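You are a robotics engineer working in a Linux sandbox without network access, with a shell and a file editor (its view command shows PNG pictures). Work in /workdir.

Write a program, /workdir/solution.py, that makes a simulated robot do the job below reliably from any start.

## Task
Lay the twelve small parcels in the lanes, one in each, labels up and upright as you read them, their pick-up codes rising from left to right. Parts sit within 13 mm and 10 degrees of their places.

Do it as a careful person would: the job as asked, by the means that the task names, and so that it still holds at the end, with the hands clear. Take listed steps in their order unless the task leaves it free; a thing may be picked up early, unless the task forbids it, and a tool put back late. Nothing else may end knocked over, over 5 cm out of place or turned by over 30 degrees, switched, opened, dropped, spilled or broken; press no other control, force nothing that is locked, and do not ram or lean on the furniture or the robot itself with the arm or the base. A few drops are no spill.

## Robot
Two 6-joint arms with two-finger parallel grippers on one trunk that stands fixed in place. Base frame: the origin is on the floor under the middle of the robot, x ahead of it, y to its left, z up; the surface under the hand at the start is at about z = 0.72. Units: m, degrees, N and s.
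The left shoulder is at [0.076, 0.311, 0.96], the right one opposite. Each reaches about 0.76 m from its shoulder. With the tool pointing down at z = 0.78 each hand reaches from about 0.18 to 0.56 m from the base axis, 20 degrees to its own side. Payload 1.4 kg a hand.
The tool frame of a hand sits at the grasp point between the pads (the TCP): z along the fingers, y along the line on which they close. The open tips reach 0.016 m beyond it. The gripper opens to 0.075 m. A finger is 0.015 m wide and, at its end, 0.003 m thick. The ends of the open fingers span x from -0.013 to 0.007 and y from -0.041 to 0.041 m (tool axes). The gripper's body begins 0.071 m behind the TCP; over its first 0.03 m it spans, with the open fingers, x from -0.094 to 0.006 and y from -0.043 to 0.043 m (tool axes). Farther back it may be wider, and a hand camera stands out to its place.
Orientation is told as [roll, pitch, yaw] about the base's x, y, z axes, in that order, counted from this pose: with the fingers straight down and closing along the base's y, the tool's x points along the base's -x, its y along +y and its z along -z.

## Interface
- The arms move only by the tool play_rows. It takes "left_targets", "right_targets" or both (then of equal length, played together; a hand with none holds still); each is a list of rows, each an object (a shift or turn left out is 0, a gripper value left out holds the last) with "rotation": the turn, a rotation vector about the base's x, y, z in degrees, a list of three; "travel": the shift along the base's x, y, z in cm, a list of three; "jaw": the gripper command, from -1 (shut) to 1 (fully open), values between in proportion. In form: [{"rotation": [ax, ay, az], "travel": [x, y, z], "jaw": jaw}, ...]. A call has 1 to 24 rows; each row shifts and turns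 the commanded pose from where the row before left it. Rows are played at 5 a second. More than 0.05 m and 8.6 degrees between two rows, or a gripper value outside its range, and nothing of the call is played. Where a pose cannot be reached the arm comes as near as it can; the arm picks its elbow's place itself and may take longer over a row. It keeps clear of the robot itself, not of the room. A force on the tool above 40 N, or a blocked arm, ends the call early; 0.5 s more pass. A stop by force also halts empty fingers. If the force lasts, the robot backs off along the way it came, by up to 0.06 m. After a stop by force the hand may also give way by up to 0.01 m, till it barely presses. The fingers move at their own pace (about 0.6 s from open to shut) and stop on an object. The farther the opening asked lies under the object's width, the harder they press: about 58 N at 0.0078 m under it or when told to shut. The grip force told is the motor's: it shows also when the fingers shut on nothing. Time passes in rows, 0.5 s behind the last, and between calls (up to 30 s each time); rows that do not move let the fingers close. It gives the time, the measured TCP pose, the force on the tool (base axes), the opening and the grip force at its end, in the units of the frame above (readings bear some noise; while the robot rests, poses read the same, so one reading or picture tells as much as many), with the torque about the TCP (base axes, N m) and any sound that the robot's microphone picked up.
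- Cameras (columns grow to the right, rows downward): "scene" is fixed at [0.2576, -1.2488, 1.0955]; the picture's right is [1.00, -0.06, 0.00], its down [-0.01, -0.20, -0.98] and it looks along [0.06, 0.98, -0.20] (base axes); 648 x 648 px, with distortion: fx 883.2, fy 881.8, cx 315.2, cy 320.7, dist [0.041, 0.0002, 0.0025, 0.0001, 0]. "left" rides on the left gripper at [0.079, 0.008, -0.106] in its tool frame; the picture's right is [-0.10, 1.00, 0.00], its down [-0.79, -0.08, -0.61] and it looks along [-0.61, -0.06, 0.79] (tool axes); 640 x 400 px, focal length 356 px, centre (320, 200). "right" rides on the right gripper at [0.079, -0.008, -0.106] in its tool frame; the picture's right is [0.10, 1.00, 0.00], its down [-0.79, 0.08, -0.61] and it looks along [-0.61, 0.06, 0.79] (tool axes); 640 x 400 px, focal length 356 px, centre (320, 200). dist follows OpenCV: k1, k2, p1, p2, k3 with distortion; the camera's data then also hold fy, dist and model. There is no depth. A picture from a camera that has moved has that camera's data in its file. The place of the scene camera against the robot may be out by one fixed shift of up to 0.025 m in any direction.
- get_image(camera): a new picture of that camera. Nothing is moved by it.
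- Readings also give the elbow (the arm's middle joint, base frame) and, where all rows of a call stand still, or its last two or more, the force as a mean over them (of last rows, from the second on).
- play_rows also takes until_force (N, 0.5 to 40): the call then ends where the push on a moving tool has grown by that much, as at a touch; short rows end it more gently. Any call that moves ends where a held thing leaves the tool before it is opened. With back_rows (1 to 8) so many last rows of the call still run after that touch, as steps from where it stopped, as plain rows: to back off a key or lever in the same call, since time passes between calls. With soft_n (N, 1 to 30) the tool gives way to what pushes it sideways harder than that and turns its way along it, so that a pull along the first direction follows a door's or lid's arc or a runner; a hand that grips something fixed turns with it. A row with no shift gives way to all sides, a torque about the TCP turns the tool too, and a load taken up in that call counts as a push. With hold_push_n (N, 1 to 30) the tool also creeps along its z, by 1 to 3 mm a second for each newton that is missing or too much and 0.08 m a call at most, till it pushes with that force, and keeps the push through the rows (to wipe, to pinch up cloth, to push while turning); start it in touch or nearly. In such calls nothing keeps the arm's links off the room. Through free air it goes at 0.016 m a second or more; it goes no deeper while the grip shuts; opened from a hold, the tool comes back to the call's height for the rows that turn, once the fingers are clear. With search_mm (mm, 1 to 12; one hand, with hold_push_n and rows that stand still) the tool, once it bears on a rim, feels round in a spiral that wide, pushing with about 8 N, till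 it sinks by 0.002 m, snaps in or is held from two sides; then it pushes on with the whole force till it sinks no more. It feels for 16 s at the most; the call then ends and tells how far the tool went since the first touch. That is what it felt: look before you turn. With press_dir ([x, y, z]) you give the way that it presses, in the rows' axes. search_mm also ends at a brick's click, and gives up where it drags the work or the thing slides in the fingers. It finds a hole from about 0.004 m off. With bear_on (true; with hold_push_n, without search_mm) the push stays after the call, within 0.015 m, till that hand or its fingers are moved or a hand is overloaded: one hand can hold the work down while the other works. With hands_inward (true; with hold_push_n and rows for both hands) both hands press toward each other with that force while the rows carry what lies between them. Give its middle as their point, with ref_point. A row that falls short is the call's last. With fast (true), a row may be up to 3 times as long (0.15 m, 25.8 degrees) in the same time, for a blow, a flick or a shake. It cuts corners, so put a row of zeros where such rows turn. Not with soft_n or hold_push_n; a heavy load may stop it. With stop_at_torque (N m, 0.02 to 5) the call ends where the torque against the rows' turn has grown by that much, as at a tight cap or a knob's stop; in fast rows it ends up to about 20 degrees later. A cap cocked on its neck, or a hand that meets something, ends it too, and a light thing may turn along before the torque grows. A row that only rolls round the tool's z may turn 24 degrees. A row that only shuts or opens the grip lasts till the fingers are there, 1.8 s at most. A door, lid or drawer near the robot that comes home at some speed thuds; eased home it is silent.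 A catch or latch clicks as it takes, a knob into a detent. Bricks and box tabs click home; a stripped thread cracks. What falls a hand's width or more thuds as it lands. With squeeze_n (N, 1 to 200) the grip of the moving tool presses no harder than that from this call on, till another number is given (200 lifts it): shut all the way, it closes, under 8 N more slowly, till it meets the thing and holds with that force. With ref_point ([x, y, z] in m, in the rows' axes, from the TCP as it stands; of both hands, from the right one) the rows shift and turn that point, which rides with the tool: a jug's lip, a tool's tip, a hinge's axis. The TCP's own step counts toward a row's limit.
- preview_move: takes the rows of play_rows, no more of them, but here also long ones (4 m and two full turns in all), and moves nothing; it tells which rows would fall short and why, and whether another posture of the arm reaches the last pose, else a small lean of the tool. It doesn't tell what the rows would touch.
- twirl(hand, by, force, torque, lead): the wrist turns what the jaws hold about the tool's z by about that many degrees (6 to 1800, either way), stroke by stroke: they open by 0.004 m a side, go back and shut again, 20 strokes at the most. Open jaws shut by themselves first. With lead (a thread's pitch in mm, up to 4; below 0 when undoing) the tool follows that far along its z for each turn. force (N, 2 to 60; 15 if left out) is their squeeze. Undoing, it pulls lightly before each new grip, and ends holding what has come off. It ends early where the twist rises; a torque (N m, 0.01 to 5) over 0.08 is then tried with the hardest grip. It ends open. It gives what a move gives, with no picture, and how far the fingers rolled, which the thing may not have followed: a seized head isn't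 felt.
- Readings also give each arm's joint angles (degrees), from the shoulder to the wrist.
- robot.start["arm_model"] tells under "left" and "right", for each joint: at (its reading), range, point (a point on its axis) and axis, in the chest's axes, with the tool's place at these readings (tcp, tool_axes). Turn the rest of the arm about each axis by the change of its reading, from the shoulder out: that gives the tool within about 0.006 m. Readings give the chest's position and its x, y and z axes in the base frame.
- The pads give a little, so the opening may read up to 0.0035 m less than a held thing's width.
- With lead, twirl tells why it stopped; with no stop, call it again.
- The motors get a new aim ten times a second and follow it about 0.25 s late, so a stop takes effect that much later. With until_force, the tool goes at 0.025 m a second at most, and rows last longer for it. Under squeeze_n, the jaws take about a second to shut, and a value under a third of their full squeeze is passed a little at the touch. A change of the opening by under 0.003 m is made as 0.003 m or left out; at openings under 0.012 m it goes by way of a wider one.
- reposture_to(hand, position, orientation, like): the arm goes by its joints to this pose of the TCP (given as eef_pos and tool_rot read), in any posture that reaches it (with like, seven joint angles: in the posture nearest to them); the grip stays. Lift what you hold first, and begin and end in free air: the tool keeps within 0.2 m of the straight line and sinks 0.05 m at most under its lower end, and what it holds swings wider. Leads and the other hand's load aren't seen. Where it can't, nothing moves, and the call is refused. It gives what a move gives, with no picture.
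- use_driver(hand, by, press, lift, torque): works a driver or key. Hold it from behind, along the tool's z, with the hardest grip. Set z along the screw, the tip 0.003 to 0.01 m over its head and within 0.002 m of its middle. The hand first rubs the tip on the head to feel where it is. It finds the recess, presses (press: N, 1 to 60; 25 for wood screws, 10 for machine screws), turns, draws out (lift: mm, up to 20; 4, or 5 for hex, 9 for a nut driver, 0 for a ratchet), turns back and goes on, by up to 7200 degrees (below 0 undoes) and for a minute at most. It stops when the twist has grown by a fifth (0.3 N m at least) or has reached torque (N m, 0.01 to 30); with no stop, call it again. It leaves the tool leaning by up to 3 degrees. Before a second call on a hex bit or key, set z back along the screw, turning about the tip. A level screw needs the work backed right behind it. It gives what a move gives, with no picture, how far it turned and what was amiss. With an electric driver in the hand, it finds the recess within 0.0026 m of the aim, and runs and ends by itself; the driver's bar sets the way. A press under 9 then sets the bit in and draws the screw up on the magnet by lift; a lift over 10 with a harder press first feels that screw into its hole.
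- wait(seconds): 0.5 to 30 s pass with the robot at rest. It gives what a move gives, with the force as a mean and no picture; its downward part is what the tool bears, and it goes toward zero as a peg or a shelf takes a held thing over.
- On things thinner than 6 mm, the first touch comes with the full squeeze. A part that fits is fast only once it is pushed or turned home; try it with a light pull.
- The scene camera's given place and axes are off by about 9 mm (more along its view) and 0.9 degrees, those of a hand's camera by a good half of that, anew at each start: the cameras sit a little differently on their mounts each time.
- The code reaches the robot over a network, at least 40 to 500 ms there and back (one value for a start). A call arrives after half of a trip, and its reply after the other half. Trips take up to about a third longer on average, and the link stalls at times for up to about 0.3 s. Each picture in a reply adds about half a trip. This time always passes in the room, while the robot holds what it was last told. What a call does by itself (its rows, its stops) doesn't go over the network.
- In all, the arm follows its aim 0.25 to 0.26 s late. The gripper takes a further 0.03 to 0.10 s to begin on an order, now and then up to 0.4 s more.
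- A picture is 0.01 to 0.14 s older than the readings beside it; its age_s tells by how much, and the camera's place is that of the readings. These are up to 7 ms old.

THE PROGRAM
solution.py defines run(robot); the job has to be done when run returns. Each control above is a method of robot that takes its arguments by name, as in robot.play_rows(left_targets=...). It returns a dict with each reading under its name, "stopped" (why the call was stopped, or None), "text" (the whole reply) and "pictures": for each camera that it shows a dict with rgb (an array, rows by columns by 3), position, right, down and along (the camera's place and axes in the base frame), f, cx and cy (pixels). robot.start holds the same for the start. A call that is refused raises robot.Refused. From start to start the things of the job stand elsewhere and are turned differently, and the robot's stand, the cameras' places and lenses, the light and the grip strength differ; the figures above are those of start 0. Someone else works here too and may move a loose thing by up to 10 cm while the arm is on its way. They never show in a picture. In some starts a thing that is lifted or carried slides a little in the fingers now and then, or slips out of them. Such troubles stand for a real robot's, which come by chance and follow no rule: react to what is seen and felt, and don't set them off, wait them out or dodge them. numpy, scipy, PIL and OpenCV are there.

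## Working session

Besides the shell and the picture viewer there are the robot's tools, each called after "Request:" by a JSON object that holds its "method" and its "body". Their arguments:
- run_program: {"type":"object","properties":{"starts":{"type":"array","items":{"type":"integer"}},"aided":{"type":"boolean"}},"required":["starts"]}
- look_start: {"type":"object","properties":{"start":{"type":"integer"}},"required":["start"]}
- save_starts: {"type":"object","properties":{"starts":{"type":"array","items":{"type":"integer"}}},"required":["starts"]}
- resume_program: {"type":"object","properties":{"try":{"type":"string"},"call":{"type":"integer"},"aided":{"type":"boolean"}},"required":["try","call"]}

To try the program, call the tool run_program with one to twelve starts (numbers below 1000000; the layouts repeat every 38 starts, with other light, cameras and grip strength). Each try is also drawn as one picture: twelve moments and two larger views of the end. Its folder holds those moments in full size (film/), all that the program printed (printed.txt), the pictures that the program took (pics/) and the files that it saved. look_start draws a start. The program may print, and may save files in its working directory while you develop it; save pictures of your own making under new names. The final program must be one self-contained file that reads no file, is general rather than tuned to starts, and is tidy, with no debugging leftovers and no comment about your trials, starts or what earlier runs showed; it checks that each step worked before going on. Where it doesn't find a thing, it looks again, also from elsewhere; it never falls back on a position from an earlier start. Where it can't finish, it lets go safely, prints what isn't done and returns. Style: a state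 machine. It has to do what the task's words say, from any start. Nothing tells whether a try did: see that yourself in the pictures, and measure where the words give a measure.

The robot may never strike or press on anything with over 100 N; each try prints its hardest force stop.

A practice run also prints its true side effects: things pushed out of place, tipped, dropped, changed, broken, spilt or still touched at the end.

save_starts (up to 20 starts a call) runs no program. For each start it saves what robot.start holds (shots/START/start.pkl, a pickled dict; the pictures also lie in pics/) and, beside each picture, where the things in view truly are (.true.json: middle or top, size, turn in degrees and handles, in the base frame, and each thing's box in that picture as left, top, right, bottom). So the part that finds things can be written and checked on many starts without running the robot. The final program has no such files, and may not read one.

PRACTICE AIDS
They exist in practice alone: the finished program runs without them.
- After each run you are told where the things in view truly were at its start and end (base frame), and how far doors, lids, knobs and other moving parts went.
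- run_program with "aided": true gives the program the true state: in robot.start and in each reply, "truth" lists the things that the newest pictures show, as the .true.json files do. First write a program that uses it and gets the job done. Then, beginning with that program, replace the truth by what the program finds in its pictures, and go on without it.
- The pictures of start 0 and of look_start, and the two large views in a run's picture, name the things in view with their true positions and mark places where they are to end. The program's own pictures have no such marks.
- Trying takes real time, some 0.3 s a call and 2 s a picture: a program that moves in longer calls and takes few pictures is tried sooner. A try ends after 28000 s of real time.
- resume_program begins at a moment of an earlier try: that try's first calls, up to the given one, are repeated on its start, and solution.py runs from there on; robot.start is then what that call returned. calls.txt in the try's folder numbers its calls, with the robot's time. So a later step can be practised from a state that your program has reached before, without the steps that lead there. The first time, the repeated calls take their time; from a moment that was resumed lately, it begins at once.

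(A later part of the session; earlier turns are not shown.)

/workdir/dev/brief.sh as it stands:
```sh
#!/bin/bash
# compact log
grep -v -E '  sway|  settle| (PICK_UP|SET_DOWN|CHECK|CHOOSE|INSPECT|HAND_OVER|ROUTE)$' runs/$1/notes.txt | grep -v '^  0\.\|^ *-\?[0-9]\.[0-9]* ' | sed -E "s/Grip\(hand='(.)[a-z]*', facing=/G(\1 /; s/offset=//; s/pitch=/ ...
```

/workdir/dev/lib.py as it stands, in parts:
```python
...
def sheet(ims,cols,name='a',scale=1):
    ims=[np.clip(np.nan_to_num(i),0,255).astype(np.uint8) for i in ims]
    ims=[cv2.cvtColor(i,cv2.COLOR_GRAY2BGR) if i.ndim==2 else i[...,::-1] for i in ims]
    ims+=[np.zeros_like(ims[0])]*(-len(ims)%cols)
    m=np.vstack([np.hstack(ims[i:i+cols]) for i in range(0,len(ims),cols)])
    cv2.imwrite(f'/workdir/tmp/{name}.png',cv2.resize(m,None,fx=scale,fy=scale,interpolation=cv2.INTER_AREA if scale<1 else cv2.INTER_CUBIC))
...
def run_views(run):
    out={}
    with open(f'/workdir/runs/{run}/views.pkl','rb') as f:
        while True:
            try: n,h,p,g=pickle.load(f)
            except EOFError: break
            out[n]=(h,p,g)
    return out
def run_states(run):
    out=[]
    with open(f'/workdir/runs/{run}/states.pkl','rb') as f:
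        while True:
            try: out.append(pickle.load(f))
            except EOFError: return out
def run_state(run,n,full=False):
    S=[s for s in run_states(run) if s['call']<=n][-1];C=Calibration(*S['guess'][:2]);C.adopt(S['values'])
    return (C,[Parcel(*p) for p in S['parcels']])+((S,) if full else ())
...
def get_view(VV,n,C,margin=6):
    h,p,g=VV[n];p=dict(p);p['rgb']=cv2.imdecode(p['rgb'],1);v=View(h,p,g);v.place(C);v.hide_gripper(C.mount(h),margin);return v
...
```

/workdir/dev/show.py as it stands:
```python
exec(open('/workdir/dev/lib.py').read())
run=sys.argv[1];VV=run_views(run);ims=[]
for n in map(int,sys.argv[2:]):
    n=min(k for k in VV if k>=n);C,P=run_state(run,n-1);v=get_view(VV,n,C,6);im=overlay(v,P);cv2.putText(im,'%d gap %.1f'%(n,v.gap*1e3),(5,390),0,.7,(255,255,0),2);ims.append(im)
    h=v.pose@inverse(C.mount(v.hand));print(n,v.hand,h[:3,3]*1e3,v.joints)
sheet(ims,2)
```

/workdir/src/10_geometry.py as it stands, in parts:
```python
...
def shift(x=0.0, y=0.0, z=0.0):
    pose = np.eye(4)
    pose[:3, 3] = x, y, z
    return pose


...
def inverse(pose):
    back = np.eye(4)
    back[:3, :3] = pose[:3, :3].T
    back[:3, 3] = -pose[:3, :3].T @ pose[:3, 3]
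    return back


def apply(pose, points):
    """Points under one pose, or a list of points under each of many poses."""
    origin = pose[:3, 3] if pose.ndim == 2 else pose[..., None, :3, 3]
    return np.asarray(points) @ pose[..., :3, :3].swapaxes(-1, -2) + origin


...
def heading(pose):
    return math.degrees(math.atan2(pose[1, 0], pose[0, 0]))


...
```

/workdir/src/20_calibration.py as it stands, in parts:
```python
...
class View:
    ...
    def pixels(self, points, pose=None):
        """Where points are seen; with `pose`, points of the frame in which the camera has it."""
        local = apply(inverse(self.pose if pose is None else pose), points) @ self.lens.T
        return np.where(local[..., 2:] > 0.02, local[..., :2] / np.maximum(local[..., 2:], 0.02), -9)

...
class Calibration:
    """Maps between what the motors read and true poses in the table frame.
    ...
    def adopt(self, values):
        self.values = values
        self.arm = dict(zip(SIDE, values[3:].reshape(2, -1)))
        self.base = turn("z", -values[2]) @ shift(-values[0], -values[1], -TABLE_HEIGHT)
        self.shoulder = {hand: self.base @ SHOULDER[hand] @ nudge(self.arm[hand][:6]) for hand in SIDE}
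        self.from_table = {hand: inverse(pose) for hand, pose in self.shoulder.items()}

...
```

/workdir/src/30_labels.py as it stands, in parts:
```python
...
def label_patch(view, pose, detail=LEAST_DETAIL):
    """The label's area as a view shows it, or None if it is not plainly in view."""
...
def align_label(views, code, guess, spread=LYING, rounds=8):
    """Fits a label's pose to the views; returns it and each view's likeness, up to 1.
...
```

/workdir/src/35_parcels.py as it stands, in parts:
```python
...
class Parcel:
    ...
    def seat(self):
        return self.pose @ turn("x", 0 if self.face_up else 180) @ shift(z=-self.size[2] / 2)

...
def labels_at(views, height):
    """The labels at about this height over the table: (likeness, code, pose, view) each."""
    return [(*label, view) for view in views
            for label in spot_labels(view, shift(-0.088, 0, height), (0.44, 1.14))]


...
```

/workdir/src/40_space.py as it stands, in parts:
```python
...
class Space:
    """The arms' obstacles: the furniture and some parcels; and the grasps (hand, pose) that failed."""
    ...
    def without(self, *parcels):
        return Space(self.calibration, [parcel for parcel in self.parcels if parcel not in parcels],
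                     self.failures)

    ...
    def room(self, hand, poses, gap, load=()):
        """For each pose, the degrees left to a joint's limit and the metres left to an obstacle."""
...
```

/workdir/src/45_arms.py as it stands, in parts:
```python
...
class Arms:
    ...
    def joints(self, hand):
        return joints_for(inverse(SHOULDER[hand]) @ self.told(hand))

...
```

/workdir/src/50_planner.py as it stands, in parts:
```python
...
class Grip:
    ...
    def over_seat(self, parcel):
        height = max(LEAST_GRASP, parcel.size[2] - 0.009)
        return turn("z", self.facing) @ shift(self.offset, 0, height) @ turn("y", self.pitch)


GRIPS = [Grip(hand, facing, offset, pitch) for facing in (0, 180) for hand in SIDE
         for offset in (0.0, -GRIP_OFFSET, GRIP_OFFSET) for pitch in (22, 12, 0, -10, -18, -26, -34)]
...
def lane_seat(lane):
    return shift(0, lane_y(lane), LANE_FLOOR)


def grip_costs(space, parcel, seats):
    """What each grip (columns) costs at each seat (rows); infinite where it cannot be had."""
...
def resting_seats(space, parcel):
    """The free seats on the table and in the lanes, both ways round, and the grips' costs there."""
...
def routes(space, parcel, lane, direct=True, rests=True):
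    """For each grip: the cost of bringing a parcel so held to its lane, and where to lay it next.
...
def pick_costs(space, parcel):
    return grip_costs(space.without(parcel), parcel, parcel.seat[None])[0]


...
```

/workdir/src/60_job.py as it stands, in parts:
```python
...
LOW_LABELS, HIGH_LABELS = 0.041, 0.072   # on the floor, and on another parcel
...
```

View /workdir/tmp/a.png

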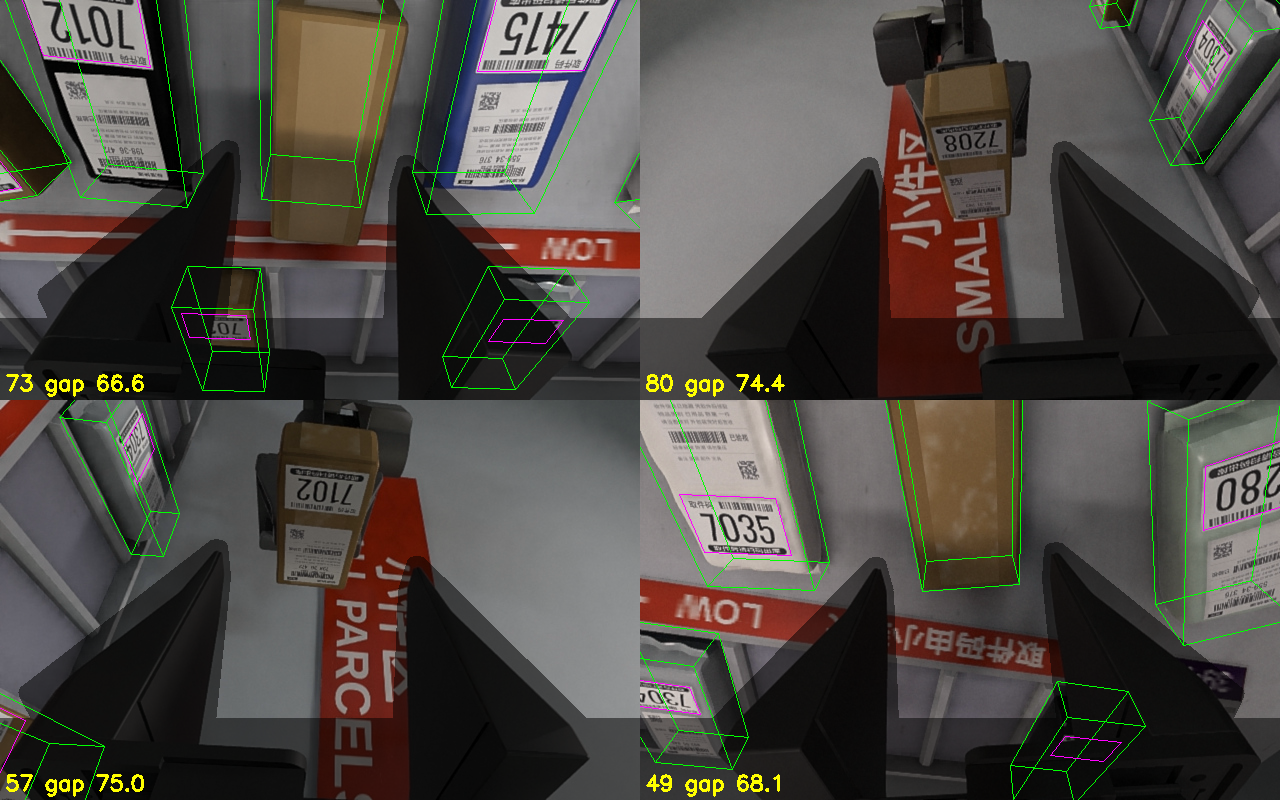

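```bash
cd /workdir; for k in 17 12 5 10; do echo == $k; bash dev/brief.sh 013_start$k | grep -v '^ [7?]' | grep -B5 -A3 -E 'False$|STOP' | grep -v calibration | cut -c1-135; done | head -120
```

```text
== 17
 0 0 0.0 ORIENT
 3 4 2.0 SURVEY
 47 166 48.0 parcels 12 
 47 168 48.0 move None [-0.202 0.176 0.015] -2 G(l 0, 0.025, 0) False
 49 186 76.3 box 1.0 [-0.7 -1.9 -0. 0. 0. -0.3]
 52 190 82.0 shut [ 1.5 0.7 -0.3 0.2 0.2 -0. ] 0.0517 22.4
 57 208 95.0 read [((0.9216220378875732), 7102, ([-0.5, 1. , -0.5, -0.1, 0.7, -0.1]))]
--
 191 508 361.6 shut [ 0.6 0.6 0.3 -0. -0.3 -0.1] 0.0536 21.6
 194 516 367.7 held [-0.5 -0. 0.3 -0.2 0.3 0.3] 0.0536
 196 520 371.7 down [ 0.7 -0.1 0.2 0.3 -0.2 -0. ] [-0.5, -0.4, -0.3]
 199 523 374.8 label [-1.7 -2.4 -1.4 -0.1 -0.2 1.4]
 199 526 374.8 move 7012 [-0.192 -0.197 0.016] -3 G(l 0, 0.0, -34) (([0. , 0.396, 0.012]), 0)
 201 531 380.6 label False
 203 534 383.4 label [-2.7 -0.4 -1. -1. 0.3 0. ]
 209 543 393.8 shut [-0.3 0.3 -0.1 -0.1 0. -0. ] 0.0517 22.2
 212 551 401.0 held [ 2.3 -0. -0.4 -1.2 0.1 0. ] 0.0517
--
 231 588 434.9 move 7340 [-0.145 -0.239 0.017] 91 G(r 0, 0.0, -18) (([ 0. , -0.324, 0.012]), 0)
 234 594 443.6 label [ 0.6 0.2 0.4 0.9 -0. -0.1]
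 239 601 451.9 shut [ 0.6 0.8 -0.2 0.3 0.1 0.2] 0.0517 23.5
 242 609 457.6 held [ 0.3 0.2 0.9 0.4 -0.2 -0. ] 0.0517
 248 620 467.1 down [ 4.6 0.2 4.7 -0. -0.8 0.1] [-2.7, -0.5, 12.7]
 250 623 470.0 STOP the right hand fell short
 250 623 470.0 RECOVER
 252 627 475.1 SURVEY
 296 709 520.0 parcels 12 
--
 333 811 599.4 shut [-2.1 1. -0.1 0.2 0.1 -0.2] 0.0497 22.3
 336 821 604.7 held [-0.9 0. -0. 0.2 -0.2 0.3] 0.0497
 340 829 611.1 down [ 1.8 -0.8 1.6 0.1 -0.2 0. ] [-0.1, 1.2, -0.8]
 343 833 614.4 label [1.5 0.1 0.1 0.2 0.2 0.5]
 343 835 614.4 move 7280 [-0.198 0.301 0.019] -153 G(l 180, 0.0, 0) (([-0.145, -0.024, 0. ]), 90)
 345 840 619.3 label False
 347 842 621.4 label False
 347 842 621.4 SURVEY
 391 921 668.2 parcels 12 
 391 922 668.2 move 7240 [ 0.003 -0.325 0.027] 0 G(r 0, 0.0, -18) (([ 0. , -0.18 , 0.012]), 0)
== 12
 0 0 0.0 ORIENT
 3 4 2.2 SURVEY
 47 127 45.5 parcels 12 
 47 132 45.5 move None [-0.216 0.186 0.015] -5 G(l 0, 0.025, 0) False
 49 152 73.6 box 1.0 [ 0.6 -0.6 -0. 0. 0. -0.3]
 53 157 80.6 shut [-1.1 -0.2 -1.9 -0. 0.4 -0.2] 0.0519 21.4
 58 175 93.6 read [((0.9155598282814026), 7102, ([ 2.6, -1.7, 0.3, 0.2, 0.7, -0.4]))]
--
 143 389 262.4 shut [-1.6 -0.8 -0.7 -0.2 0.2 0.1] 0.0507 21.5
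 146 397 267.4 held False 0.0507
 149 403 272.4 down [-0.4 -0.3 -0.7 -0.1 0.2 0.1] [-0.5, -0.4, 0.1]
 152 407 275.4 label [ 0.6 -0.6 -0.4 -0. 0.4 0.5]
 152 408 275.4 move 7120 [-0.159 0.447 0.018] 46 G(l 0, 0.0, -34) (([0. , 0.036, 0.012]), 0)
 155 419 283.7 label False
 157 422 286.7 label False
 157 422 286.7 SURVEY
 201 503 330.2 parcels 12 
 1035 n=7 [-193.1 108. 14.2] yaw 175.6 tilt 0 [124. 56. 28.4]
== 5
 0 0 0.0 ORIENT
 3 4 2.2 SURVEY
 47 172 52.0 parcels 12 
 47 173 52.0 move None [-0.189 0.195 0.015] 4 G(l 0, 0.025, 0) False
 49 191 79.9 box 1.0 [ 0.7 0.1 -0. 0. -0. 0.8]
 52 195 85.9 shut [ 1.2 -0.9 0.4 0.2 -0.2 0. ] 0.0515 21.9
 56 211 98.3 read [((0.9186532497406006), 7102, ([ 0.6, -1.3, -1. , 0.4, 0.8, 0.1]))]
--
 177 490 335.3 shut [-2.7 0.4 -1.7 -0.1 -0. 0.1] 0.0512 22.7
 180 498 340.5 held False 0.0512
 184 506 347.2 down [ 0.3 0.3 0.8 0.1 -0.1 0.3] [-1.3, -0.6, 0.7]
 187 509 350.2 label [-0.7 0.4 -1. 0.3 0.3 1. ]
 187 511 350.2 move 7120 [-0.147 0.465 0.017] -65 G(l 0, 0.0, -10) (([0. , 0.036, 0.012]), 0)
 190 519 359.0 label False
 192 521 361.2 label False
 192 521 361.2 SURVEY
 236 595 411.6 parcels 12 
 236 596 411.6 move 7120 [-0.218 0.454 0.018] -61 G(l 0, 0.0, -10) (([0. , 0.036, 0.012]), 0)
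== 10
 0 0 0.0 ORIENT
 3 5 2.3 SURVEY
 47 164 53.3 parcels 12 
 47 170 53.3 move None [-0.197 -0.1 0.021] 157 G(l 180, 0.025, 0) False
 49 186 82.3 box 1.0 [ 2.8 -0.2 -0. 0. 0. -0.7]
 54 192 90.6 shut [-1.1 -0.1 -1.3 -0. 0.4 -0.2] 0.0498 25.5
 59 210 103.7 read [((0.9204367399215698), 7208, ([ 71.5, -1.6, 3.5, 0. , 0.6, 179.9]))]
--
 119 381 236.9 shut [-0.6 -0.3 -0.2 0.1 -0.2 -0.2] 0.0515 22.8
 122 392 244.5 held [-2.1 0. -0.7 -1.4 0.7 0.6] 0.0515
 125 398 250.1 down [-0.1 0.3 1. -0.2 -0.1 0.2] [0.3, -0.3, 0.4]
 128 403 253.2 label [-2.1 0.6 1.6 -1.5 0.8 0.5]
 128 404 253.2 move 7102 [-0.165 -0.096 0.015] 45 G(l 0, 0.0, -18) (([0. , 0.108, 0.012]), 0)
 130 414 261.0 label False
 132 417 263.5 label [-0.6 -0.3 -1.4 0.2 1. 0. ]
 135 423 270.5 shut [-0. 0.3 -1. 0. -0.1 0.1] 0.0516 24.4
 138 431 276.1 held [-1.2 0.3 -1.3 0.1 -0.6 -0.4] 0.0515
--
 199 552 390.9 shut [ 1. 1.1 -1. -0.2 -0.2 -0.2] 0.0538 23.9
 202 561 397.9 held [-0. -0.6 0.5 0. 0.3 0.1] 0.0538
 204 566 402.2 down [-0.4 0.2 -0.5 0.2 0.2 -0.2] [0.2, 0.5, 0.0]
 207 570 405.6 label [-1.2 -2.2 -0.7 -0.2 0.8 -1.3]
 207 573 405.6 move 7340 [-0.195 -0.319 0.016] -178 G(r 180, 0.0, 12) (([-0.165, -0.288, 0. ]), -45)
 210 580 415.3 label False
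 212 583 417.6 label False
 212 583 417.6 SURVEY
 256 658 469.4 parcels 12 
 256 661 469.4 move 7340 [-0.223 -0.232 0.017] -178 G(r 180, 0.0, 22) (([-0.145, -0.264, 0. ]), 90)
```

```bash
cd /workdir; python - <<'EOF'
import json
d=json.load(open('/workdir/shots/35/pics/000_scene.true.json'))
print(d.keys())
for t in d['things']: print({k:v for k,v in t.items() if k not in('name',)})
for k in d:
    if k!='things': print(k,d[k])
EOF
bash dev/brief.sh 013_start16 | grep -v '^ [7?]' | grep -A7 'move 7340' | head -24 | cut -c1-135; bash dev/brief.sh 013_start17 | grep -A13 ' 296 709' | cut -c1-100;  bash dev/brief.sh 013_start17 | grep -A13 ' 391 921' | cut -c1-100
```

```text
dict_keys(['time_s', 'things'])
{'centre': [0.289, -0.127, 0.737], 'size': [0.053, 0.122, 0.033], 'yaw': -90.0, 'tilt': 0, 'foot_top_z': [0.72, 0.753], 'box': [281, 379, 411, 452]}
{'centre': [0.567, -0.115, 0.738], 'size': [0.05, 0.116, 0.036], 'yaw': 180.0, 'tilt': 0, 'foot_top_z': [0.72, 0.756], 'box': [526, 308, 624, 392]}
{'centre': [0.291, 0.127, 0.734], 'size': [0.056, 0.124, 0.029], 'yaw': 71.0, 'tilt': 0, 'foot_top_z': [0.72, 0.749], 'box': [218, 273, 319, 313]}
{'centre': [0.275, -0.329, 0.741], 'size': [0.052, 0.119, 0.042], 'yaw': -107.0, 'tilt': 0, 'foot_top_z': [0.72, 0.762], 'box': [350, 522, 505, 606]}
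{'centre': [0.281, 0.258, 0.735], 'size': [0.052, 0.114, 0.03], 'yaw': 69.0, 'tilt': 180, 'foot_top_z': [0.72, 0.75], 'box': [216, 228, 274, 265]}
{'centre': [0.304, 0.48, 0.738], 'size': [0.055, 0.124, 0.036], 'yaw': -153.0, 'tilt': 0, 'foot_top_z': [0.72, 0.756], 'box': [225, 169, 245, 193]}
{'centre': [0.47, 0.374, 0.747], 'size': [0.052, 0.12, 0.031], 'yaw': -90.0, 'tilt': 0, 'foot_top_z': [0.732, 0.763], 'box': [287, 165, 371, 202]}
{'centre': [0.287, -0.048, 0.741], 'size': [0.05, 0.118, 0.042], 'yaw': 92.0, 'tilt': 180, 'foot_top_z': [0.72, 0.762], 'box': [257, 329, 374, 408]}
{'centre': [0.279, 0.356, 0.739], 'size': [0.056, 0.122, 0.039], 'yaw': -90.0, 'tilt': 0, 'foot_top_z': [0.72, 0.759], 'box': [220, 192, 256, 228]}
{'centre': [0.47, 0.086, 0.746], 'size': [0.052, 0.124, 0.029], 'yaw': -90.0, 'tilt': 0, 'foot_top_z': [0.732, 0.761], 'box': [361, 250, 465, 298]}
{'centre': [0.3, -0.223, 0.737], 'size': [0.052, 0.116, 0.034], 'yaw': 94.0, 'tilt': 0, 'foot_top_z': [0.72, 0.754], 'box': [329, 427, 465, 522]}
{'centre': [0.282, 0.031, 0.739], 'size': [0.054, 0.119, 0.038], 'yaw': -94.0, 'tilt': 0, 'foot_top_z': [0.72, 0.758], 'box': [232, 302, 342, 363]}
time_s 0.0
 169 499 328.1 move 7340 [-0.206 -0.293 0.017] 176 G(r 180, 0.0, 0) (([-0.185, -0.288, 0. ]), 90)
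 172 506 337.3 label [-0.9 -0.5 -0.2 -0.2 0.1 0.2]
 175 512 343.5 shut [-2.3 0.5 -2.7 -0.2 0.1 -0.3] 0.0517 22.2
 178 520 349.1 held [ 0.4 0.2 -0.3 -0.3 -0.1 0.1] 0.0517
 180 525 353.5 down [-0.3 -0.4 -0.1 -0.2 0.2 0.2] [-0.1, 0.2, -1.1]
 183 528 356.8 label [-0.5 0.1 -0.1 0.2 0.4 0.4]
 183 530 356.8 move 7340 [-0.185 -0.288 0.017] 90 G(r 0, 0.0, -18) (([ 0. , -0.324, 0.012]), 0)
 186 539 366.3 label [ 0.3 0.5 0.3 1. -0.1 -0.1]
 189 543 372.5 shut [-0.1 0.6 -1.1 0.1 0. 0.3] 0.0517 21.7
 192 550 378.2 held [ 1. 0.1 0.2 0.8 -0.1 -0.3] 0.0517
 198 562 387.9 down [ 3.8 0.2 4.7 0.1 -0.6 0.1] [-2.9, 0.3, 10.2]
 201 566 391.0 label [ 4.8 0.4 2.3 0.8 -7.8 1.8]
 201 568 391.0 move 7340 [ 0.007 -0.323 0.035] 2 G(r 0, 0.0, -18) (([ 0. , -0.324, 0.012]), 0)
 203 573 395.6 label [-1.5 -0.4 -0.5 -0.3 -0.3 0. ]
 207 578 403.1 shut [ 1.5 -0.5 -0.1 -0. -0. -0.1] 0.0517 21.4
 210 584 406.5 held [ 0.9 0.8 0.2 -0.2 -0.2 -0.3] 0.0517
 216 595 416.2 down [ 4.2 0.6 4.9 0.1 -1. 0.1] [-1.0, -0.6, 9.6]
 219 598 419.3 label [ 4.9 -0.6 2.3 0.9 -7.7 2.4]
 219 600 419.3 move 7340 [ 0.007 -0.323 0.035] 2 G(r 0, 0.0, -18) (([ 0. , -0.324, 0.012]), 0)
 221 605 424.0 label [-1.6 0.3 -0.4 -0.5 -0.5 -0. ]
 224 610 429.9 shut [-0.1 -0.1 -0.5 -0.3 0.3 0.1] 0.0517 22.4
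 227 614 433.5 held [ 0.4 0.2 0.1 0.1 -0.3 -0.2] 0.0517
 233 626 443.6 down [ 3.4 0.3 4.8 0. -0.7 -0. ] [-2.5, 0.0, 12.5]
 236 630 446.8 label [ 3.6 0.9 2.3 0.7 -7.7 0.9]
 296 709 520.0 parcels 12 
 7012 n=3 [ 1.5 395.3 28. ] yaw 0.2 tilt 0 [124. 52.7 32. ]
 7021c n=1 [ -1.2 -177.5 28.8] yaw 0.4 tilt 0 [116. 52. 33.6]
 7035 n=7 [-184.8 100.3 13.1] yaw -179.2 tilt 0 [124. 56. 26.2]
 7053 n=4 [-202.8 -411. 20.4] yaw 55.7 tilt 0 [124. 56. 40.8]
 7102c n=5 [ 0.6 106.5 27.5] yaw -0.3 tilt 0 [113.8 52.7 31. ]
 7120 n=2 [-0.7 33.6 29.9] yaw 1.6 tilt 0 [124. 54.6 35.7]
 7146 n=4 [ -0.6 -38.7 26.7] yaw -0.1 tilt 0 [124. 52. 29.4]
 7208c n=3 [ 1.1 -107.5 33.2] yaw -0.0 tilt 0 [117.1 50.8 42.4]
 7280 n=4 [-197.8 300.8 18.6] yaw -153.3 tilt 0 [124. 56. 37.1]
 7304 n=2 [ 1.1 -252.2 26.5] yaw 0.0 tilt 0 [124. 51.8 28.9]
 7346c n=4 [ 18.8 -325.3 35. ] yaw 0.1 tilt 8 [116. 52. 34.9]
 7410 n=4 [ 1.3 -398.2 29.7] yaw 0.1 tilt 0 [124. 56. 35.5]
 296 711 520.0 move 7346 [ 0.019 -0.325 0.035] 0 G(r 0, 0.0, -18) (([ 0. , -0.324, 0.012]), 0)
 391 921 668.2 parcels 12 
 7012 n=4 [ 1.8 394.9 28. ] yaw 0.1 tilt 0 [124. 52.7 32.1]
 7021c n=3 [ 1.8 324.9 29.7] yaw 0.6 tilt 0 [116. 50.7 35.4]
 7035 n=4 [-184.2 98.5 13. ] yaw -179.6 tilt 0 [124. 56. 26.1]
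 7053 n=5 [-203. -410.8 20.4] yaw 55.7 tilt 0 [124. 56. 40.8]
 7102c n=4 [ 0.1 106.9 27.4] yaw -0.6 tilt 0 [113.8 52.7 30.8]
 7120 n=4 [-0.7 34.1 29.8] yaw 1.5 tilt 0 [124. 54.6 35.5]
 7146 n=4 [ 0.1 -38.1 26.7] yaw -0.1 tilt 0 [124. 52. 29.3]
 7208c n=4 [ 1.2 -107.6 33. ] yaw 0.0 tilt 0 [117.1 50.8 42.1]
 7240c n=3 [ 3.2 -324.9 27.2] yaw -0.1 tilt 0 [116. 52. 30.3]
 7280 n=3 [-158.8 393.2 18.5] yaw -149.7 tilt 0 [124. 56. 36.9]
 7304 n=1 [ 0.9 -251.3 26.3] yaw 0.1 tilt 0 [124. 51.8 28.7]
 7410 n=3 [ 1.7 -397.9 29.6] yaw 0.0 tilt 0 [124. 56. 35.3]
 391 922 668.2 move 7240 [ 0.003 -0.325 0.027] 0 G(r 0, 0.0, -18) (([ 0. , -0.18 , 0.012]), 0)
```

```bash
cd /workdir; python dev/show.py 013_start16 227 236 238 244; cp tmp/a.png tmp/b.png
```

```text
227 right [   1.22 -322.7   122.16] [ 8.68 43.94 75.03 45.75 -0.87 -7.86]
236 right [ -23.62 -326.78   60.42] [ 8.65 47.53 83.14 38.39 -0.83 -7.99]
238 right [ -20.4  -323.24   93.31] [ 9.13 35.71 98.24 22.62 -1.04 -7.64]
244 right [   3.13 -322.49  122.5 ] [ 8.8  44.02 74.87 45.47 -1.34 -8.2 ]
```

View /workdir/tmp/b.png

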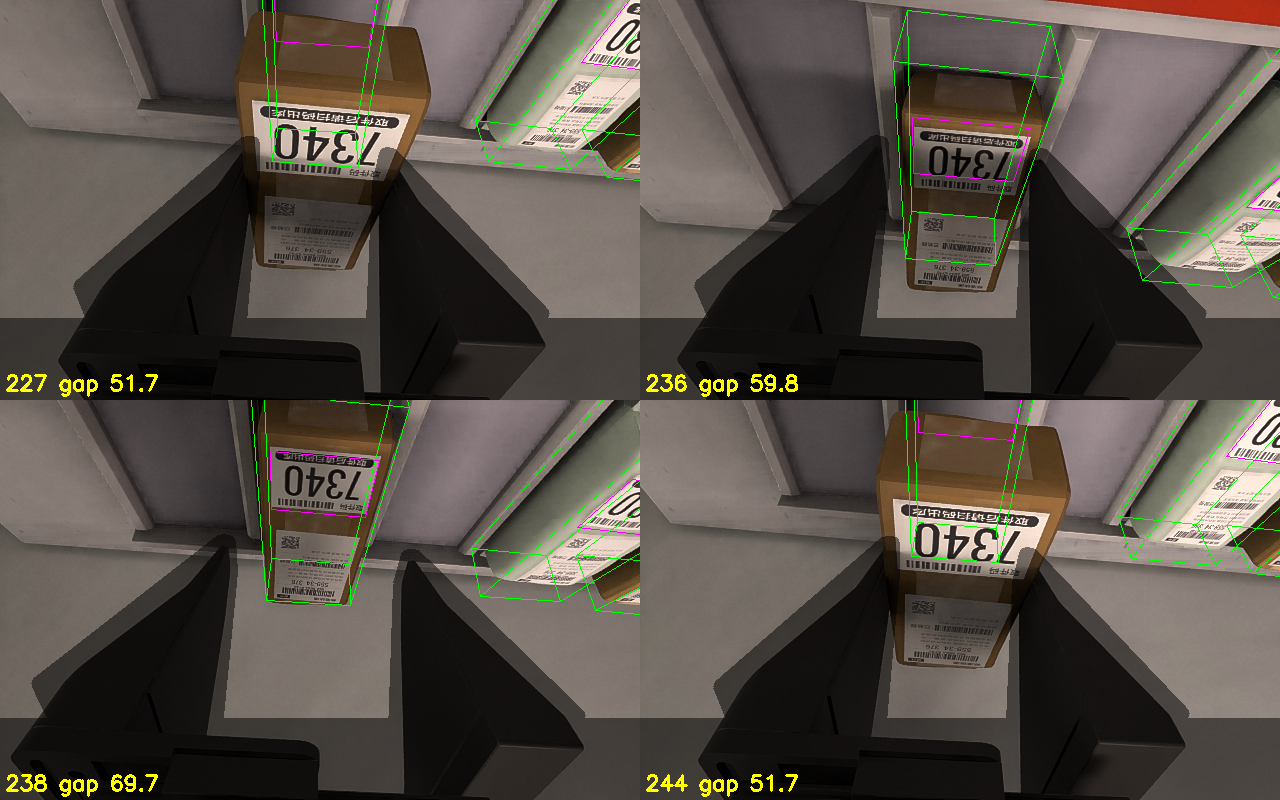

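```bash
cd /workdir; cat >> dev/lib.py <<'EOF'
CODES=[tuple(map(int,str(c))) for c in (7012,7021,7035,7053,7102,7120,7146,7208,7280,7304,7340,7415)]
def surveys(run):
    """(first call, last call, state after) of each survey"""
    S=run_states(run);return [(a['call'],b['call'],b) for a,b in zip(S,S[1:]) if a['state']=='SURVEY' and b['state']=='CHOOSE']
def survey_views(run,k,VV=None):
    VV=VV or run_views(run);a,b,S=surveys(run)[k];C=Calibration(*S['guess'][:2]);C.adopt(S['values'])
    return C,[get_view(VV,n,C) for n in VV if a<n<=b and (n+2 not in VV or VV[n+2][0]!=VV[n][0] or n+1 in VV)],[Parcel(*p) for p in S['parcels']]
def cs(c): return ''.join(map(str,c or '?'))
EOF
cat > /tmp/t.py <<'EOF'
exec(open('/workdir/dev/lib.py').read())
import os
rows=[]
for run in sorted(os.listdir('/workdir/runs')):
    if run[:3] not in('012','013'): continue
    for k,(a,b,S) in enumerate(surveys(run)):
        bad=[p for p in S['parcels'] if p[3] and p[3] not in CODES]
        if bad:
            C,V,P=survey_views(run,k)
            for p in P:
                if p.code and p.code not in CODES:
                    pose=p.pose@p.label;print(run,k,cs(p.code),pose[:3,3]*1e3)
                    VS=[v for v in V if label_patch(v,pose) is not None]
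                    ims=[cv2.resize(np.clip(128+60*label_patch(v,pose),0,255),None,fx=2,fy=2) for v in VS][:7]
                    print('  detail',np.array([(lambda e:e[2]/(e@e))(apply(inverse(pose),v.eye)) for v in VS]),'like',align_label(VS,p.code,pose)[1])
                    rows+=ims+[0*ims[0]]*(7-len(ims))
sheet(rows,7)
EOF
python /tmp/t.py
```

```text
013_start11 1 2146 [-22.   -34.    38.79]
  detail [2.31 2.31 1.81 1.75] like [-0.22  0.85  0.84  0.1 ]
013_start12 1 1035 [-166.72  105.93   28.39]
  detail [1.75 1.73 1.91 1.89 2.62 3.27] like [0.89 0.91 0.89 0.89 0.9  0.89]
013_start16 2 7260 [ -26.46 -181.4    46.68]
  detail [2.31 2.07 2.16] like [0.92 0.9  0.91]
013_start17 1 7346 [ -20.78 -325.38   46.93]
  detail [1.9  2.94 2.92 3.09] like [0.9  0.91 0.91 0.91]
013_start17 1 7410 [ -25.23 -398.27   47.48]
  detail [2.59 2.26 2.31 2.98] like [0.9  0.89 0.9  0.89]
013_start17 2 7240 [ -34.27 -324.81   42.32]
  detail [2.64 2.55 2.92] like [0.9  0.9  0.89]
013_start17 2 7410 [ -24.82 -397.88   47.26]
  detail [2.55 2.26 2.44] like [0.9  0.89 0.9 ]
013_start8 2 1120 [-23.72  33.95  45.6 ]
  detail [2.96 2.43 2.4 ] like [0.9  0.9  0.89]
013_start8 3 7024 [-32.3  324.45  41.81]
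  detail [2.83 2.66 2.28] like [0.83 0.84 0.81]
```

View /workdir/tmp/a.png

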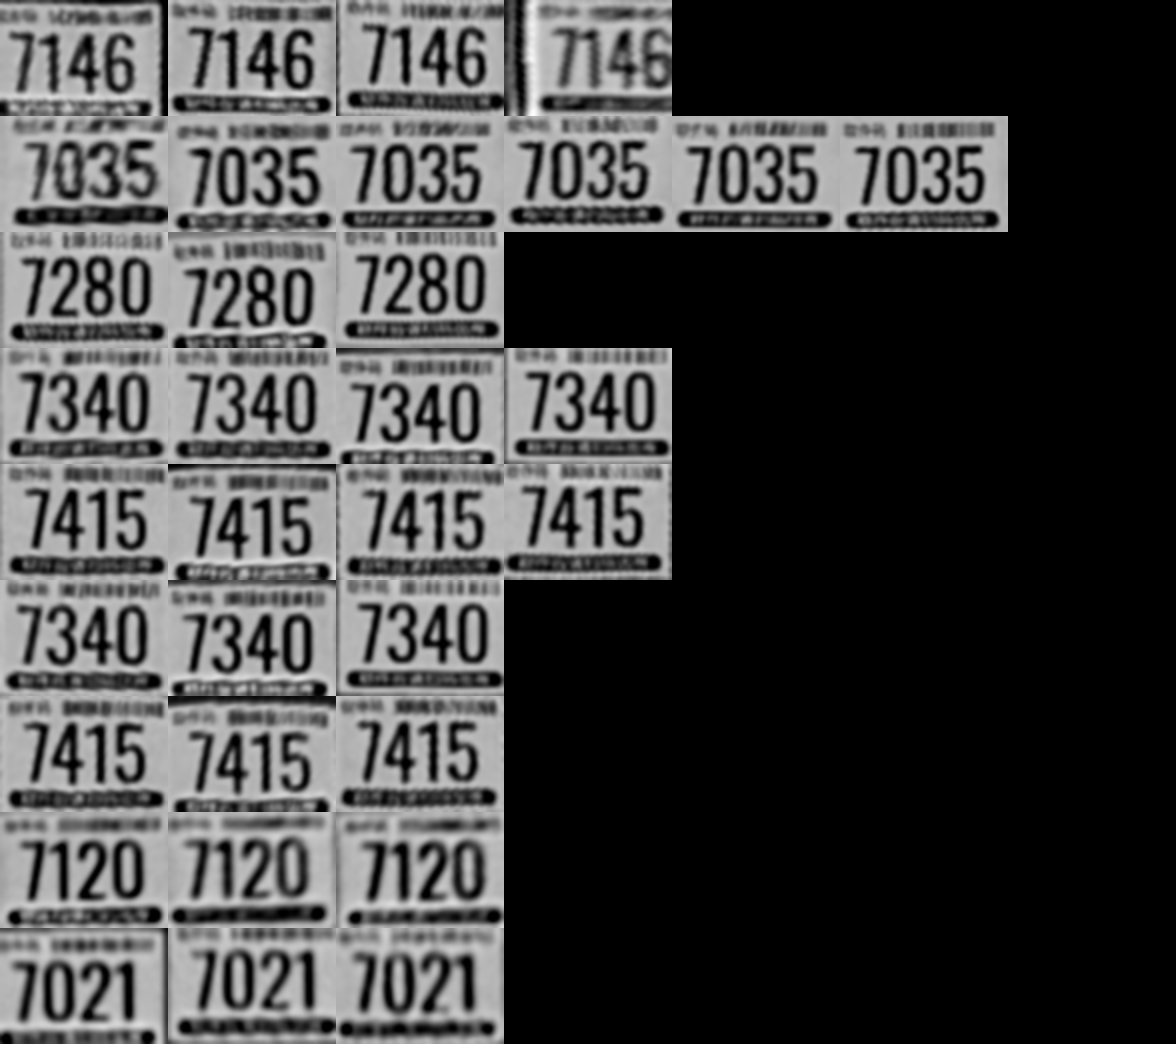

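```bash
cd /workdir; cat > dev/t_spots.py <<'EOF'
exec(open('/workdir/dev/lib.py').read())
import os
cv2.setNumThreads(1)
runs=[r for r in sorted(os.listdir('/workdir/runs')) if r[:3] in('012','013')][int(sys.argv[1])::2]
for run in runs:
    VV=run_views(run)
    for k in range(len(surveys(run))):
        f=f'/workdir/tmp/spots/{run}_{k}.pkl'
        if os.path.exists(f): continue
        C,V,P=survey_views(run,k,VV)
        pickle.dump([(l,c,p,V.index(v)) for l,c,p,v in labels_at(V,LOW_LABELS)],open(f,'wb'))
EOF
mkdir -p tmp/spots; (OMP_NUM_THREADS=1 OPENBLAS_NUM_THREADS=1 python dev/t_spots.py 0 > tmp/s0.log 2>&1 &) ; (OMP_NUM_THREADS=1 OPENBLAS_NUM_THREADS=1 python dev/t_spots.py 1 > tmp/s1.log 2>&1 &); cat > /tmp/t.py <<'EOF'
exec(open('/workdir/dev/lib.py').read())
C,P,S=run_state('013_start8',430,True)
sp=Space(C,P);p=[q for q in P if cs(q.code)=='7146'][0]
for q in P: print(cs(q.code),q.pose[:3,3]*1e3,round(heading(q.pose)),q.size*1e3)
goal=lane_seat(6)
for g in GRIPS:
    if g.facing==0 and g.pitch<-15:
        pose=(goal@g.over_seat(p))[None]
        t,c=sp.without(p).room(g.hand,pose,p.size[1]+.007);t0,c0=Space(C,[]).room(g.hand,pose,p.size[1]+.007)
        print(g,t,c*1e3,c0*1e3,C.joints(g.hand,pose))
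EOF
python /tmp/t.py
```

```text
7280 [   0.55 -179.4    30.34] 0 [124.    55.6   36.67]
7340 [  -0.17 -322.68   28.65] 0 [116.   52.7  33.3]
7012 [  0.13 394.81  28.45] 1 [124.    52.6   32.89]
7120 [ 1.5  34.35 29.83] 0 [124.    54.5   35.65]
7021 [  0.3  325.52  30.06] 0 [116.    50.7   36.12]
7415 [  -0.06 -396.75   31.  ] 0 [124.    54.9   38.01]
7053 [  1.65 178.94  32.54] -1 [124.    52.6   41.08]
7035 [  2.53 250.71  26.14] 0 [124.    56.    28.28]
7304 [   0.95 -251.91   26.6 ] 1 [124.   51.8  29.2]
7146 [-145.22  142.25   14.97] -90 [124.    52.2   29.94]
7102 [  0.1  105.88  27.4 ] 0 [112.3   52.6   30.81]
7208 [   0.1  -106.47   33.28] 0 [116.6   50.8   42.55]
Grip(hand='left', facing=0, offset=0.0, pitch=-18) [-7.09] [-1000.] [-1000.] [[-27.38  84.99  14.91  64.2    7.79  25.72]]
Grip(hand='left', facing=0, offset=0.0, pitch=-26) [-7.09] [-1000.] [-1000.] [[-28.42  85.37  14.91  56.55  11.7   25.49]]
Grip(hand='left', facing=0, offset=0.0, pitch=-34) [-7.09] [-1000.] [-1000.] [[-29.51  86.28  14.91  48.3   15.68  24.75]]
Grip(hand='left', facing=0, offset=-0.025, pitch=-18) [-7.09] [-1000.] [-1000.] [[-28.47  84.8   14.91  64.53   8.08  26.78]]
Grip(hand='left', facing=0, offset=-0.025, pitch=-26) [-7.09] [-1000.] [-1000.] [[-29.59  85.19  14.91  56.96  12.15  26.6 ]]
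Grip(hand='left', facing=0, offset=-0.025, pitch=-34) [16.5] [4.22] [4.82] [[-30.76  74.59  38.5   36.71  16.3   25.89]]
Grip(hand='left', facing=0, offset=0.025, pitch=-18) [-7.09] [-1000.] [-1000.] [[-26.37  85.16  14.91  63.9    7.52  24.73]]
Grip(hand='left', facing=0, offset=0.025, pitch=-26) [-7.09] [-1000.] [-1000.] [[-27.34  85.54  14.91  56.17  11.28  24.47]]
Grip(hand='left', facing=0, offset=0.025, pitch=-34) [-7.09] [-1000.] [-1000.] [[-28.34  86.43  14.91  47.87  15.1   23.7 ]]
Grip(hand='right', facing=0, offset=0.0, pitch=-18) [-7.61] [-1000.] [-1000.] [[ 30.65  85.13  14.39  63.94 -10.46 -24.22]]
Grip(hand='right', facing=0, offset=0.0, pitch=-26) [-7.61] [-1000.] [-1000.] [[ 31.76  85.49  14.39  56.48 -14.68 -23.98]]
Grip(hand='right', facing=0, offset=0.0, pitch=-34) [-7.61] [-1000.] [-1000.] [[ 32.92  86.37  14.39  48.44 -18.97 -23.18]]
Grip(hand='right', facing=0, offset=-0.025, pitch=-18) [-7.61] [-1000.] [-1000.] [[ 31.82  84.95  14.39  64.29 -10.76 -25.36]]
Grip(hand='right', facing=0, offset=-0.025, pitch=-26) [-7.61] [-1000.] [-1000.] [[ 33.01  85.32  14.39  56.92 -15.15 -25.16]]
Grip(hand='right', facing=0, offset=-0.025, pitch=-34) [-7.61] [-1000.] [-1000.] [[ 34.25  86.21  14.39  48.97 -19.62 -24.4 ]]
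Grip(hand='right', facing=0, offset=0.025, pitch=-18) [-7.61] [-1000.] [-1000.] [[ 29.57  85.29  14.39  63.61 -10.18 -23.16]]
Grip(hand='right', facing=0, offset=0.025, pitch=-26) [-7.61] [-1000.] [-1000.] [[ 30.6   85.66  14.39  56.07 -14.24 -22.87]]
Grip(hand='right', facing=0, offset=0.025, pitch=-34) [-7.61] [-1000.] [-1000.] [[ 31.68  86.52  14.39  47.96 -18.37 -22.05]]
```

```bash
cd /workdir; cat > /tmp/t.py <<'EOF'
exec(open('/workdir/dev/lib.py').read())
C,P,S=run_state('013_start8',446,True)
sp=Space(C,P);p=[q for q in P if cs(q.code)=='7146'][0]
goal=lane_seat(6)
f=grip_costs(sp.without(p),p,goal[None])[0];print([(g,c) for g,c in zip(GRIPS,f) if c<99])
g=Grip('left',0,-.025,-34);pose=goal@g.over_seat(p)
for z in (pose[2,3],.07,.09,.115): print(z,C.joints('left',shift(z=z-pose[2,3])@pose))
seats,at=resting_seats(sp.without(p),p);i=GRIPS.index(g)
ok=at[:,i]<99;print(ok.sum(),len(seats));print([(int(s[0,3]*1e3),int(s[1,3]*1e3),round(heading(s)),round(c,1)) for s,c in zip(seats[ok],at[ok,i])][::20])
print(pick_costs(sp,p)[i]);t,c=sp.without(p).room('left',(p.seat@g.over_seat(p))[None],.06);print(t,c)
costs,nx=routes(sp,p,6);pk=pick_costs(sp,p)
for j in np.argsort(pk+costs)[:6]: print(GRIPS[j],pk[j],costs[j],nx[j][:3,3],heading(nx[j]))
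EOF
python /tmp/t.py; bash dev/brief.sh 013_start8 | grep -v '^ [7?]' | grep -E 'move|STOP' | cut -c1-130 | awk '{k=$5; if ($5!="7146" || n++<8) print}' | sed -n '14,40p'
```

```text
[]
0.041999999999999996 [-30.76  74.59  38.5   36.71  16.3   25.89]
0.07 [-30.74  72.75  35.81  41.24  16.29  25.87]
0.09 [-30.72  72.22  32.33  45.25  16.28  25.85]
0.115 [-30.7   73.55  23.98  52.27  16.27  25.83]
1487 3638
[(-245, 120, 75, np.float64(1.0)), (-245, 360, 90, np.float64(0.7)), (-225, -95, 45, np.float64(0.8)), (-225, 72, 60, np.float64(0.7)), (-225, 192, 75, np.float64(0.7)), (-225, 288, 90, np.float64(0.7)), (-225, 384, 0, np.float64(0.7)), (-225, 432, 120, np.float64(0.7)), (-205, -95, 15, np.float64(0.7)), (-205, 0, 45, np.float64(0.7)), (-205, 96, 45, np.float64(0.7)), (-205, 168, 75, np.float64(0.7)), (-205, 240, 75, np.float64(0.7)), (-205, 312, 45, np.float64(0.7)), (-205, 360, 105, np.float64(0.7)), (-205, 432, 15, np.float64(0.7)), (-185, -191, 0, np.float64(0.7)), (-185, -23, 15, np.float64(0.7)), (-185, 72, 15, np.float64(0.7)), (-185, 144, 45, np.float64(0.7)), (-185, 216, 60, np.float64(0.7)), (-185, 288, 45, np.float64(0.7)), (-185, 336, 105, np.float64(0.7)), (-185, 408, 30, np.float64(0.7)), (-185, 456, 60, np.float64(0.7)), (-165, 0, 0, np.float64(0.7)), (-165, 120, 60, np.float64(0.7)), (-165, 240, 0, np.float64(0.7)), (-165, 312, 90, np.float64(0.7)), (-165, 384, 120, np.float64(1.1)), (-165, 456, 105, np.float64(0.7)), (-145, 312, 75, np.float64(0.7)), (-145, 456, 105, np.float64(0.7)), (-245, -119, -105, np.float64(0.7)), (-245, 24, -75, np.float64(0.7)), (-245, 192, -90, np.float64(0.7)), (-225, -263, -45, np.float64(0.7)), (-225, -167, -75, np.float64(0.7)), (-225, -95, -75, np.float64(0.7)), (-225, -23, -90, np.float64(0.7)), (-225, 48, -75, np.float64(0.7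)), (-225, 144, -105, np.float64(0.7)), (-225, 240, -75, np.float64(0.7)), (-225, 384, -75, np.float64(1.0)), (-205, -215, -105, np.float64(0.8)), (-205, -167, -30, np.float64(0.7)), (-205, -95, -90, np.float64(0.7)), (-205, -47, -60, np.float64(0.7)), (-205, 0, -30, np.float64(0.7)), (-205, 72, -90, np.float64(0.7)), (-205, 120, -15, np.float64(0.7)), (-205, 192, -30, np.float64(0.7)), (-205, 288, -90, np.float64(1.0)), (-205, 360, -15, np.float64(0.7)), (-205, 480, -15, np.float64(0.7)), (-185, -167, -105, np.float64(0.7)), (-185, -119, -30, np.float64(0.7)), (-185, -47, -90, np.float64(0.7)), (-185, 0, -45, np.float64(0.7)), (-185, 72, -105, np.float64(0.7)), (-185, 120, -30, np.float64(0.7)), (-185, 192, -45, np.float64(0.7)), (-185, 264, -15, np.float64(0.7)), (-185, 360, -45, np.float64(0.7)), (-185, 456, -30, np.float64(0.7)), (-165, -143, -105, np.float64(0.7)), (-165, -71, -60, np.float64(0.7)), (-165, 24, -120, np.float64(0.7)), (-165, 96, -90, np.float64(0.7)), (-165, 192, -90, np.float64(0.7)), (-165, 288, -45, np.float64(0.7)), (-165, 456, -60, np.float64(0.7)), (-145, -47, -75, np.float64(0.7)), (-145, 120, -90, np.float64(0.7)), (-145, 312, -90, np.float64(1.0))]
0.7216666666666667
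[17.21] [0.01]
Grip(hand='left', facing=0, offset=0.0, pitch=-10) 0.5166666666666667 20.56339629289388 [-0.15  0.14  0.  ] 75.0
Grip(hand='left', facing=0, offset=0.0, pitch=0) 0.5166666666666667 20.56339629289388 [-0.15  0.14  0.  ] 75.0
Grip(hand='left', facing=180, offset=0.0, pitch=-10) 0.5166666666666667 20.56339629289388 [-0.15  0.14  0.  ] 75.0
Grip(hand='left', facing=180, offset=0.0, pitch=0) 0.5166666666666667 20.56339629289388 [-0.15  0.14  0.  ] 75.0
Grip(hand='left', facing=0, offset=0.0, pitch=-18) 0.5433333333333333 20.590062959560548 [-0.15  0.14  0.  ] 75.0
Grip(hand='left', facing=180, offset=0.0, pitch=-18) 0.5433333333333333 20.590062959560548 [-0.15  0.14  0.  ] 75.0
 289 771 574.3 move 7120 [-0.178 0.407 0.017] -67 G(l 0, 0.0, -34) (([0. , 0.036, 0.012]), 0)
 304 814 604.6 move 7102 [-0.245 -0.433 0.015] 75 G(r 0, 0.0, 0) (([-0.165, -0.216, 0. ]), -60)
 322 857 643.4 move 7102 [-0.166 -0.215 0.015] -60 G(l 0, 0.0, -34) (([0. , 0.108, 0.012]), 0)
 336 889 673.7 move 7146 [0. 0.325 0.027] 0 G(l 0, 0.0, -26) (([-0.145, 0.144, 0. ]), -90)
 354 925 705.5 move 7021 [ 0.001 -0.179 0.03 ] 0 G(r 0, 0.0, -34) (([-0.165, 0.024, 0. ]), 0)
 375 967 743.4 move 7021 [-0.166 0.026 0.018] 0 G(l 0, 0.0, -26) (([0. , 0.324, 0.012]), 0)
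 393 1010 778.6 move 7280 [-0.194 0.277 0.018] 4 G(l 0, 0.0, 0) (([-0.165, 0.024, 0. ]), 0)
 410 1045 808.6 move 7280 [-0.167 0.024 0.018] -1 G(r 0, 0.0, -34) (([ 0. , -0.18 , 0.012]), 0)
 426 1084 840.0 move 7146 [-0.144 0.144 0.015] -90 G(l 0, 0.0, 0) (([-0.145, 0.144, 0. ]), 75)
 444 1125 878.0 move 7146 [-0.146 0.143 0.015] 74 G(l 0, 0.0, 0) (([-0.145, 0.144, 0. ]), 75)
 458 1152 901.8 move 7146 [-0.144 0.143 0.015] 74 G(l 0, 0.0, 0) (([-0.145, 0.144, 0. ]), 75)
 474 1184 927.9 move 7146 [-0.145 0.143 0.015] 75 G(l 0, 0.0, 0) (([-0.145, 0.144, 0. ]), 75)
 488 1212 951.2 move 7146 [-0.145 0.144 0.015] 75 G(l 0, 0.0, 0) (([-0.145, 0.144, 0. ]), 75)
 502 1241 974.8 move 7146 [-0.146 0.145 0.015] 75 G(l 0, 0.0, 0) (([-0.145, 0.144, 0. ]), 75)
 520 1276 1003.4 move 7146 [-0.145 0.143 0.015] 75 G(l 0, 0.0, 0) (([-0.145, 0.144, 0. ]), 75)
 667 1564 1248.7 STOP stopped in row 3 (left hand): the held thing left the tool; the commanded pose is now the measured one
1010 2198 1811.2 STOP stopped in row 5 (left hand): the held thing left the tool; the commanded pose is now the measured one
1320 2793 2319.3 STOP stopped in row 5 (left hand): the held thing left the tool; the commanded pose is now the measured one
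1405 2955 2457.7 STOP stopped in row 1 (left hand): the held thing left the tool; the commanded pose is now the measured one
```

```bash
cd /workdir; bash dev/brief.sh 013_start13 | grep -v '^ [7?]' | grep -E 'parcels|STOP' | cut -c1-100;  cat > /tmp/t.py <<'EOF'
exec(open('/workdir/dev/lib.py').read())
ims=[]
for run,k,pt in (('013_start13',2,[-.149,-.242,.02]),('013_start13',-1,[-.149,-.242,.02]),('013_start23',1,[.05,.095,.04])):
    C,V,P=survey_views(run,k);n=0
    for v in V:
        px=v.pixels(np.array([pt]))[0]
        if 100<px[0]<540 and 60<px[1]<260 and n<4 and not np.isnan(v.grey[int(px[1]),int(px[0])]):
            x,y=int(np.clip(px[0]-140,0,360)),int(np.clip(px[1]-110,0,180));ims.append(v.rgb[y:y+220,x:x+280]);n+=1
    ims+=[0*ims[0]]*(4-n)
sheet(ims,4)
EOF
python /tmp/t.py
```

```text
 49 176 54.1 parcels 12 
 203 561 366.5 parcels 12 
 227 621 435.2 STOP stopped in row 5 (left hand): the held thing left the tool; the commanded pose i
 275 705 491.1 parcels 12 
 363 923 673.5 STOP stopped in row 11 (right hand): the held thing left the tool; the commanded pose
 408 1014 725.5 parcels 11 
 452 1136 799.4 parcels 11 
 496 1247 878.1 parcels 11 
 502 1279 921.2 STOP stopped in row 5 (left hand): the held thing left the tool; the commanded pose 
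 547 1363 973.9 parcels 11 
 591 1465 1044.7 parcels 11 
 635 1576 1120.7 parcels 11 
 818 1967 1465.3 parcels 11 
 862 2059 1539.0 parcels 11 
 906 2162 1617.2 parcels 11 
 978 2327 1755.5 parcels 11 
1022 2444 1831.6 parcels 11 
1066 2554 1908.6 parcels 11 
```

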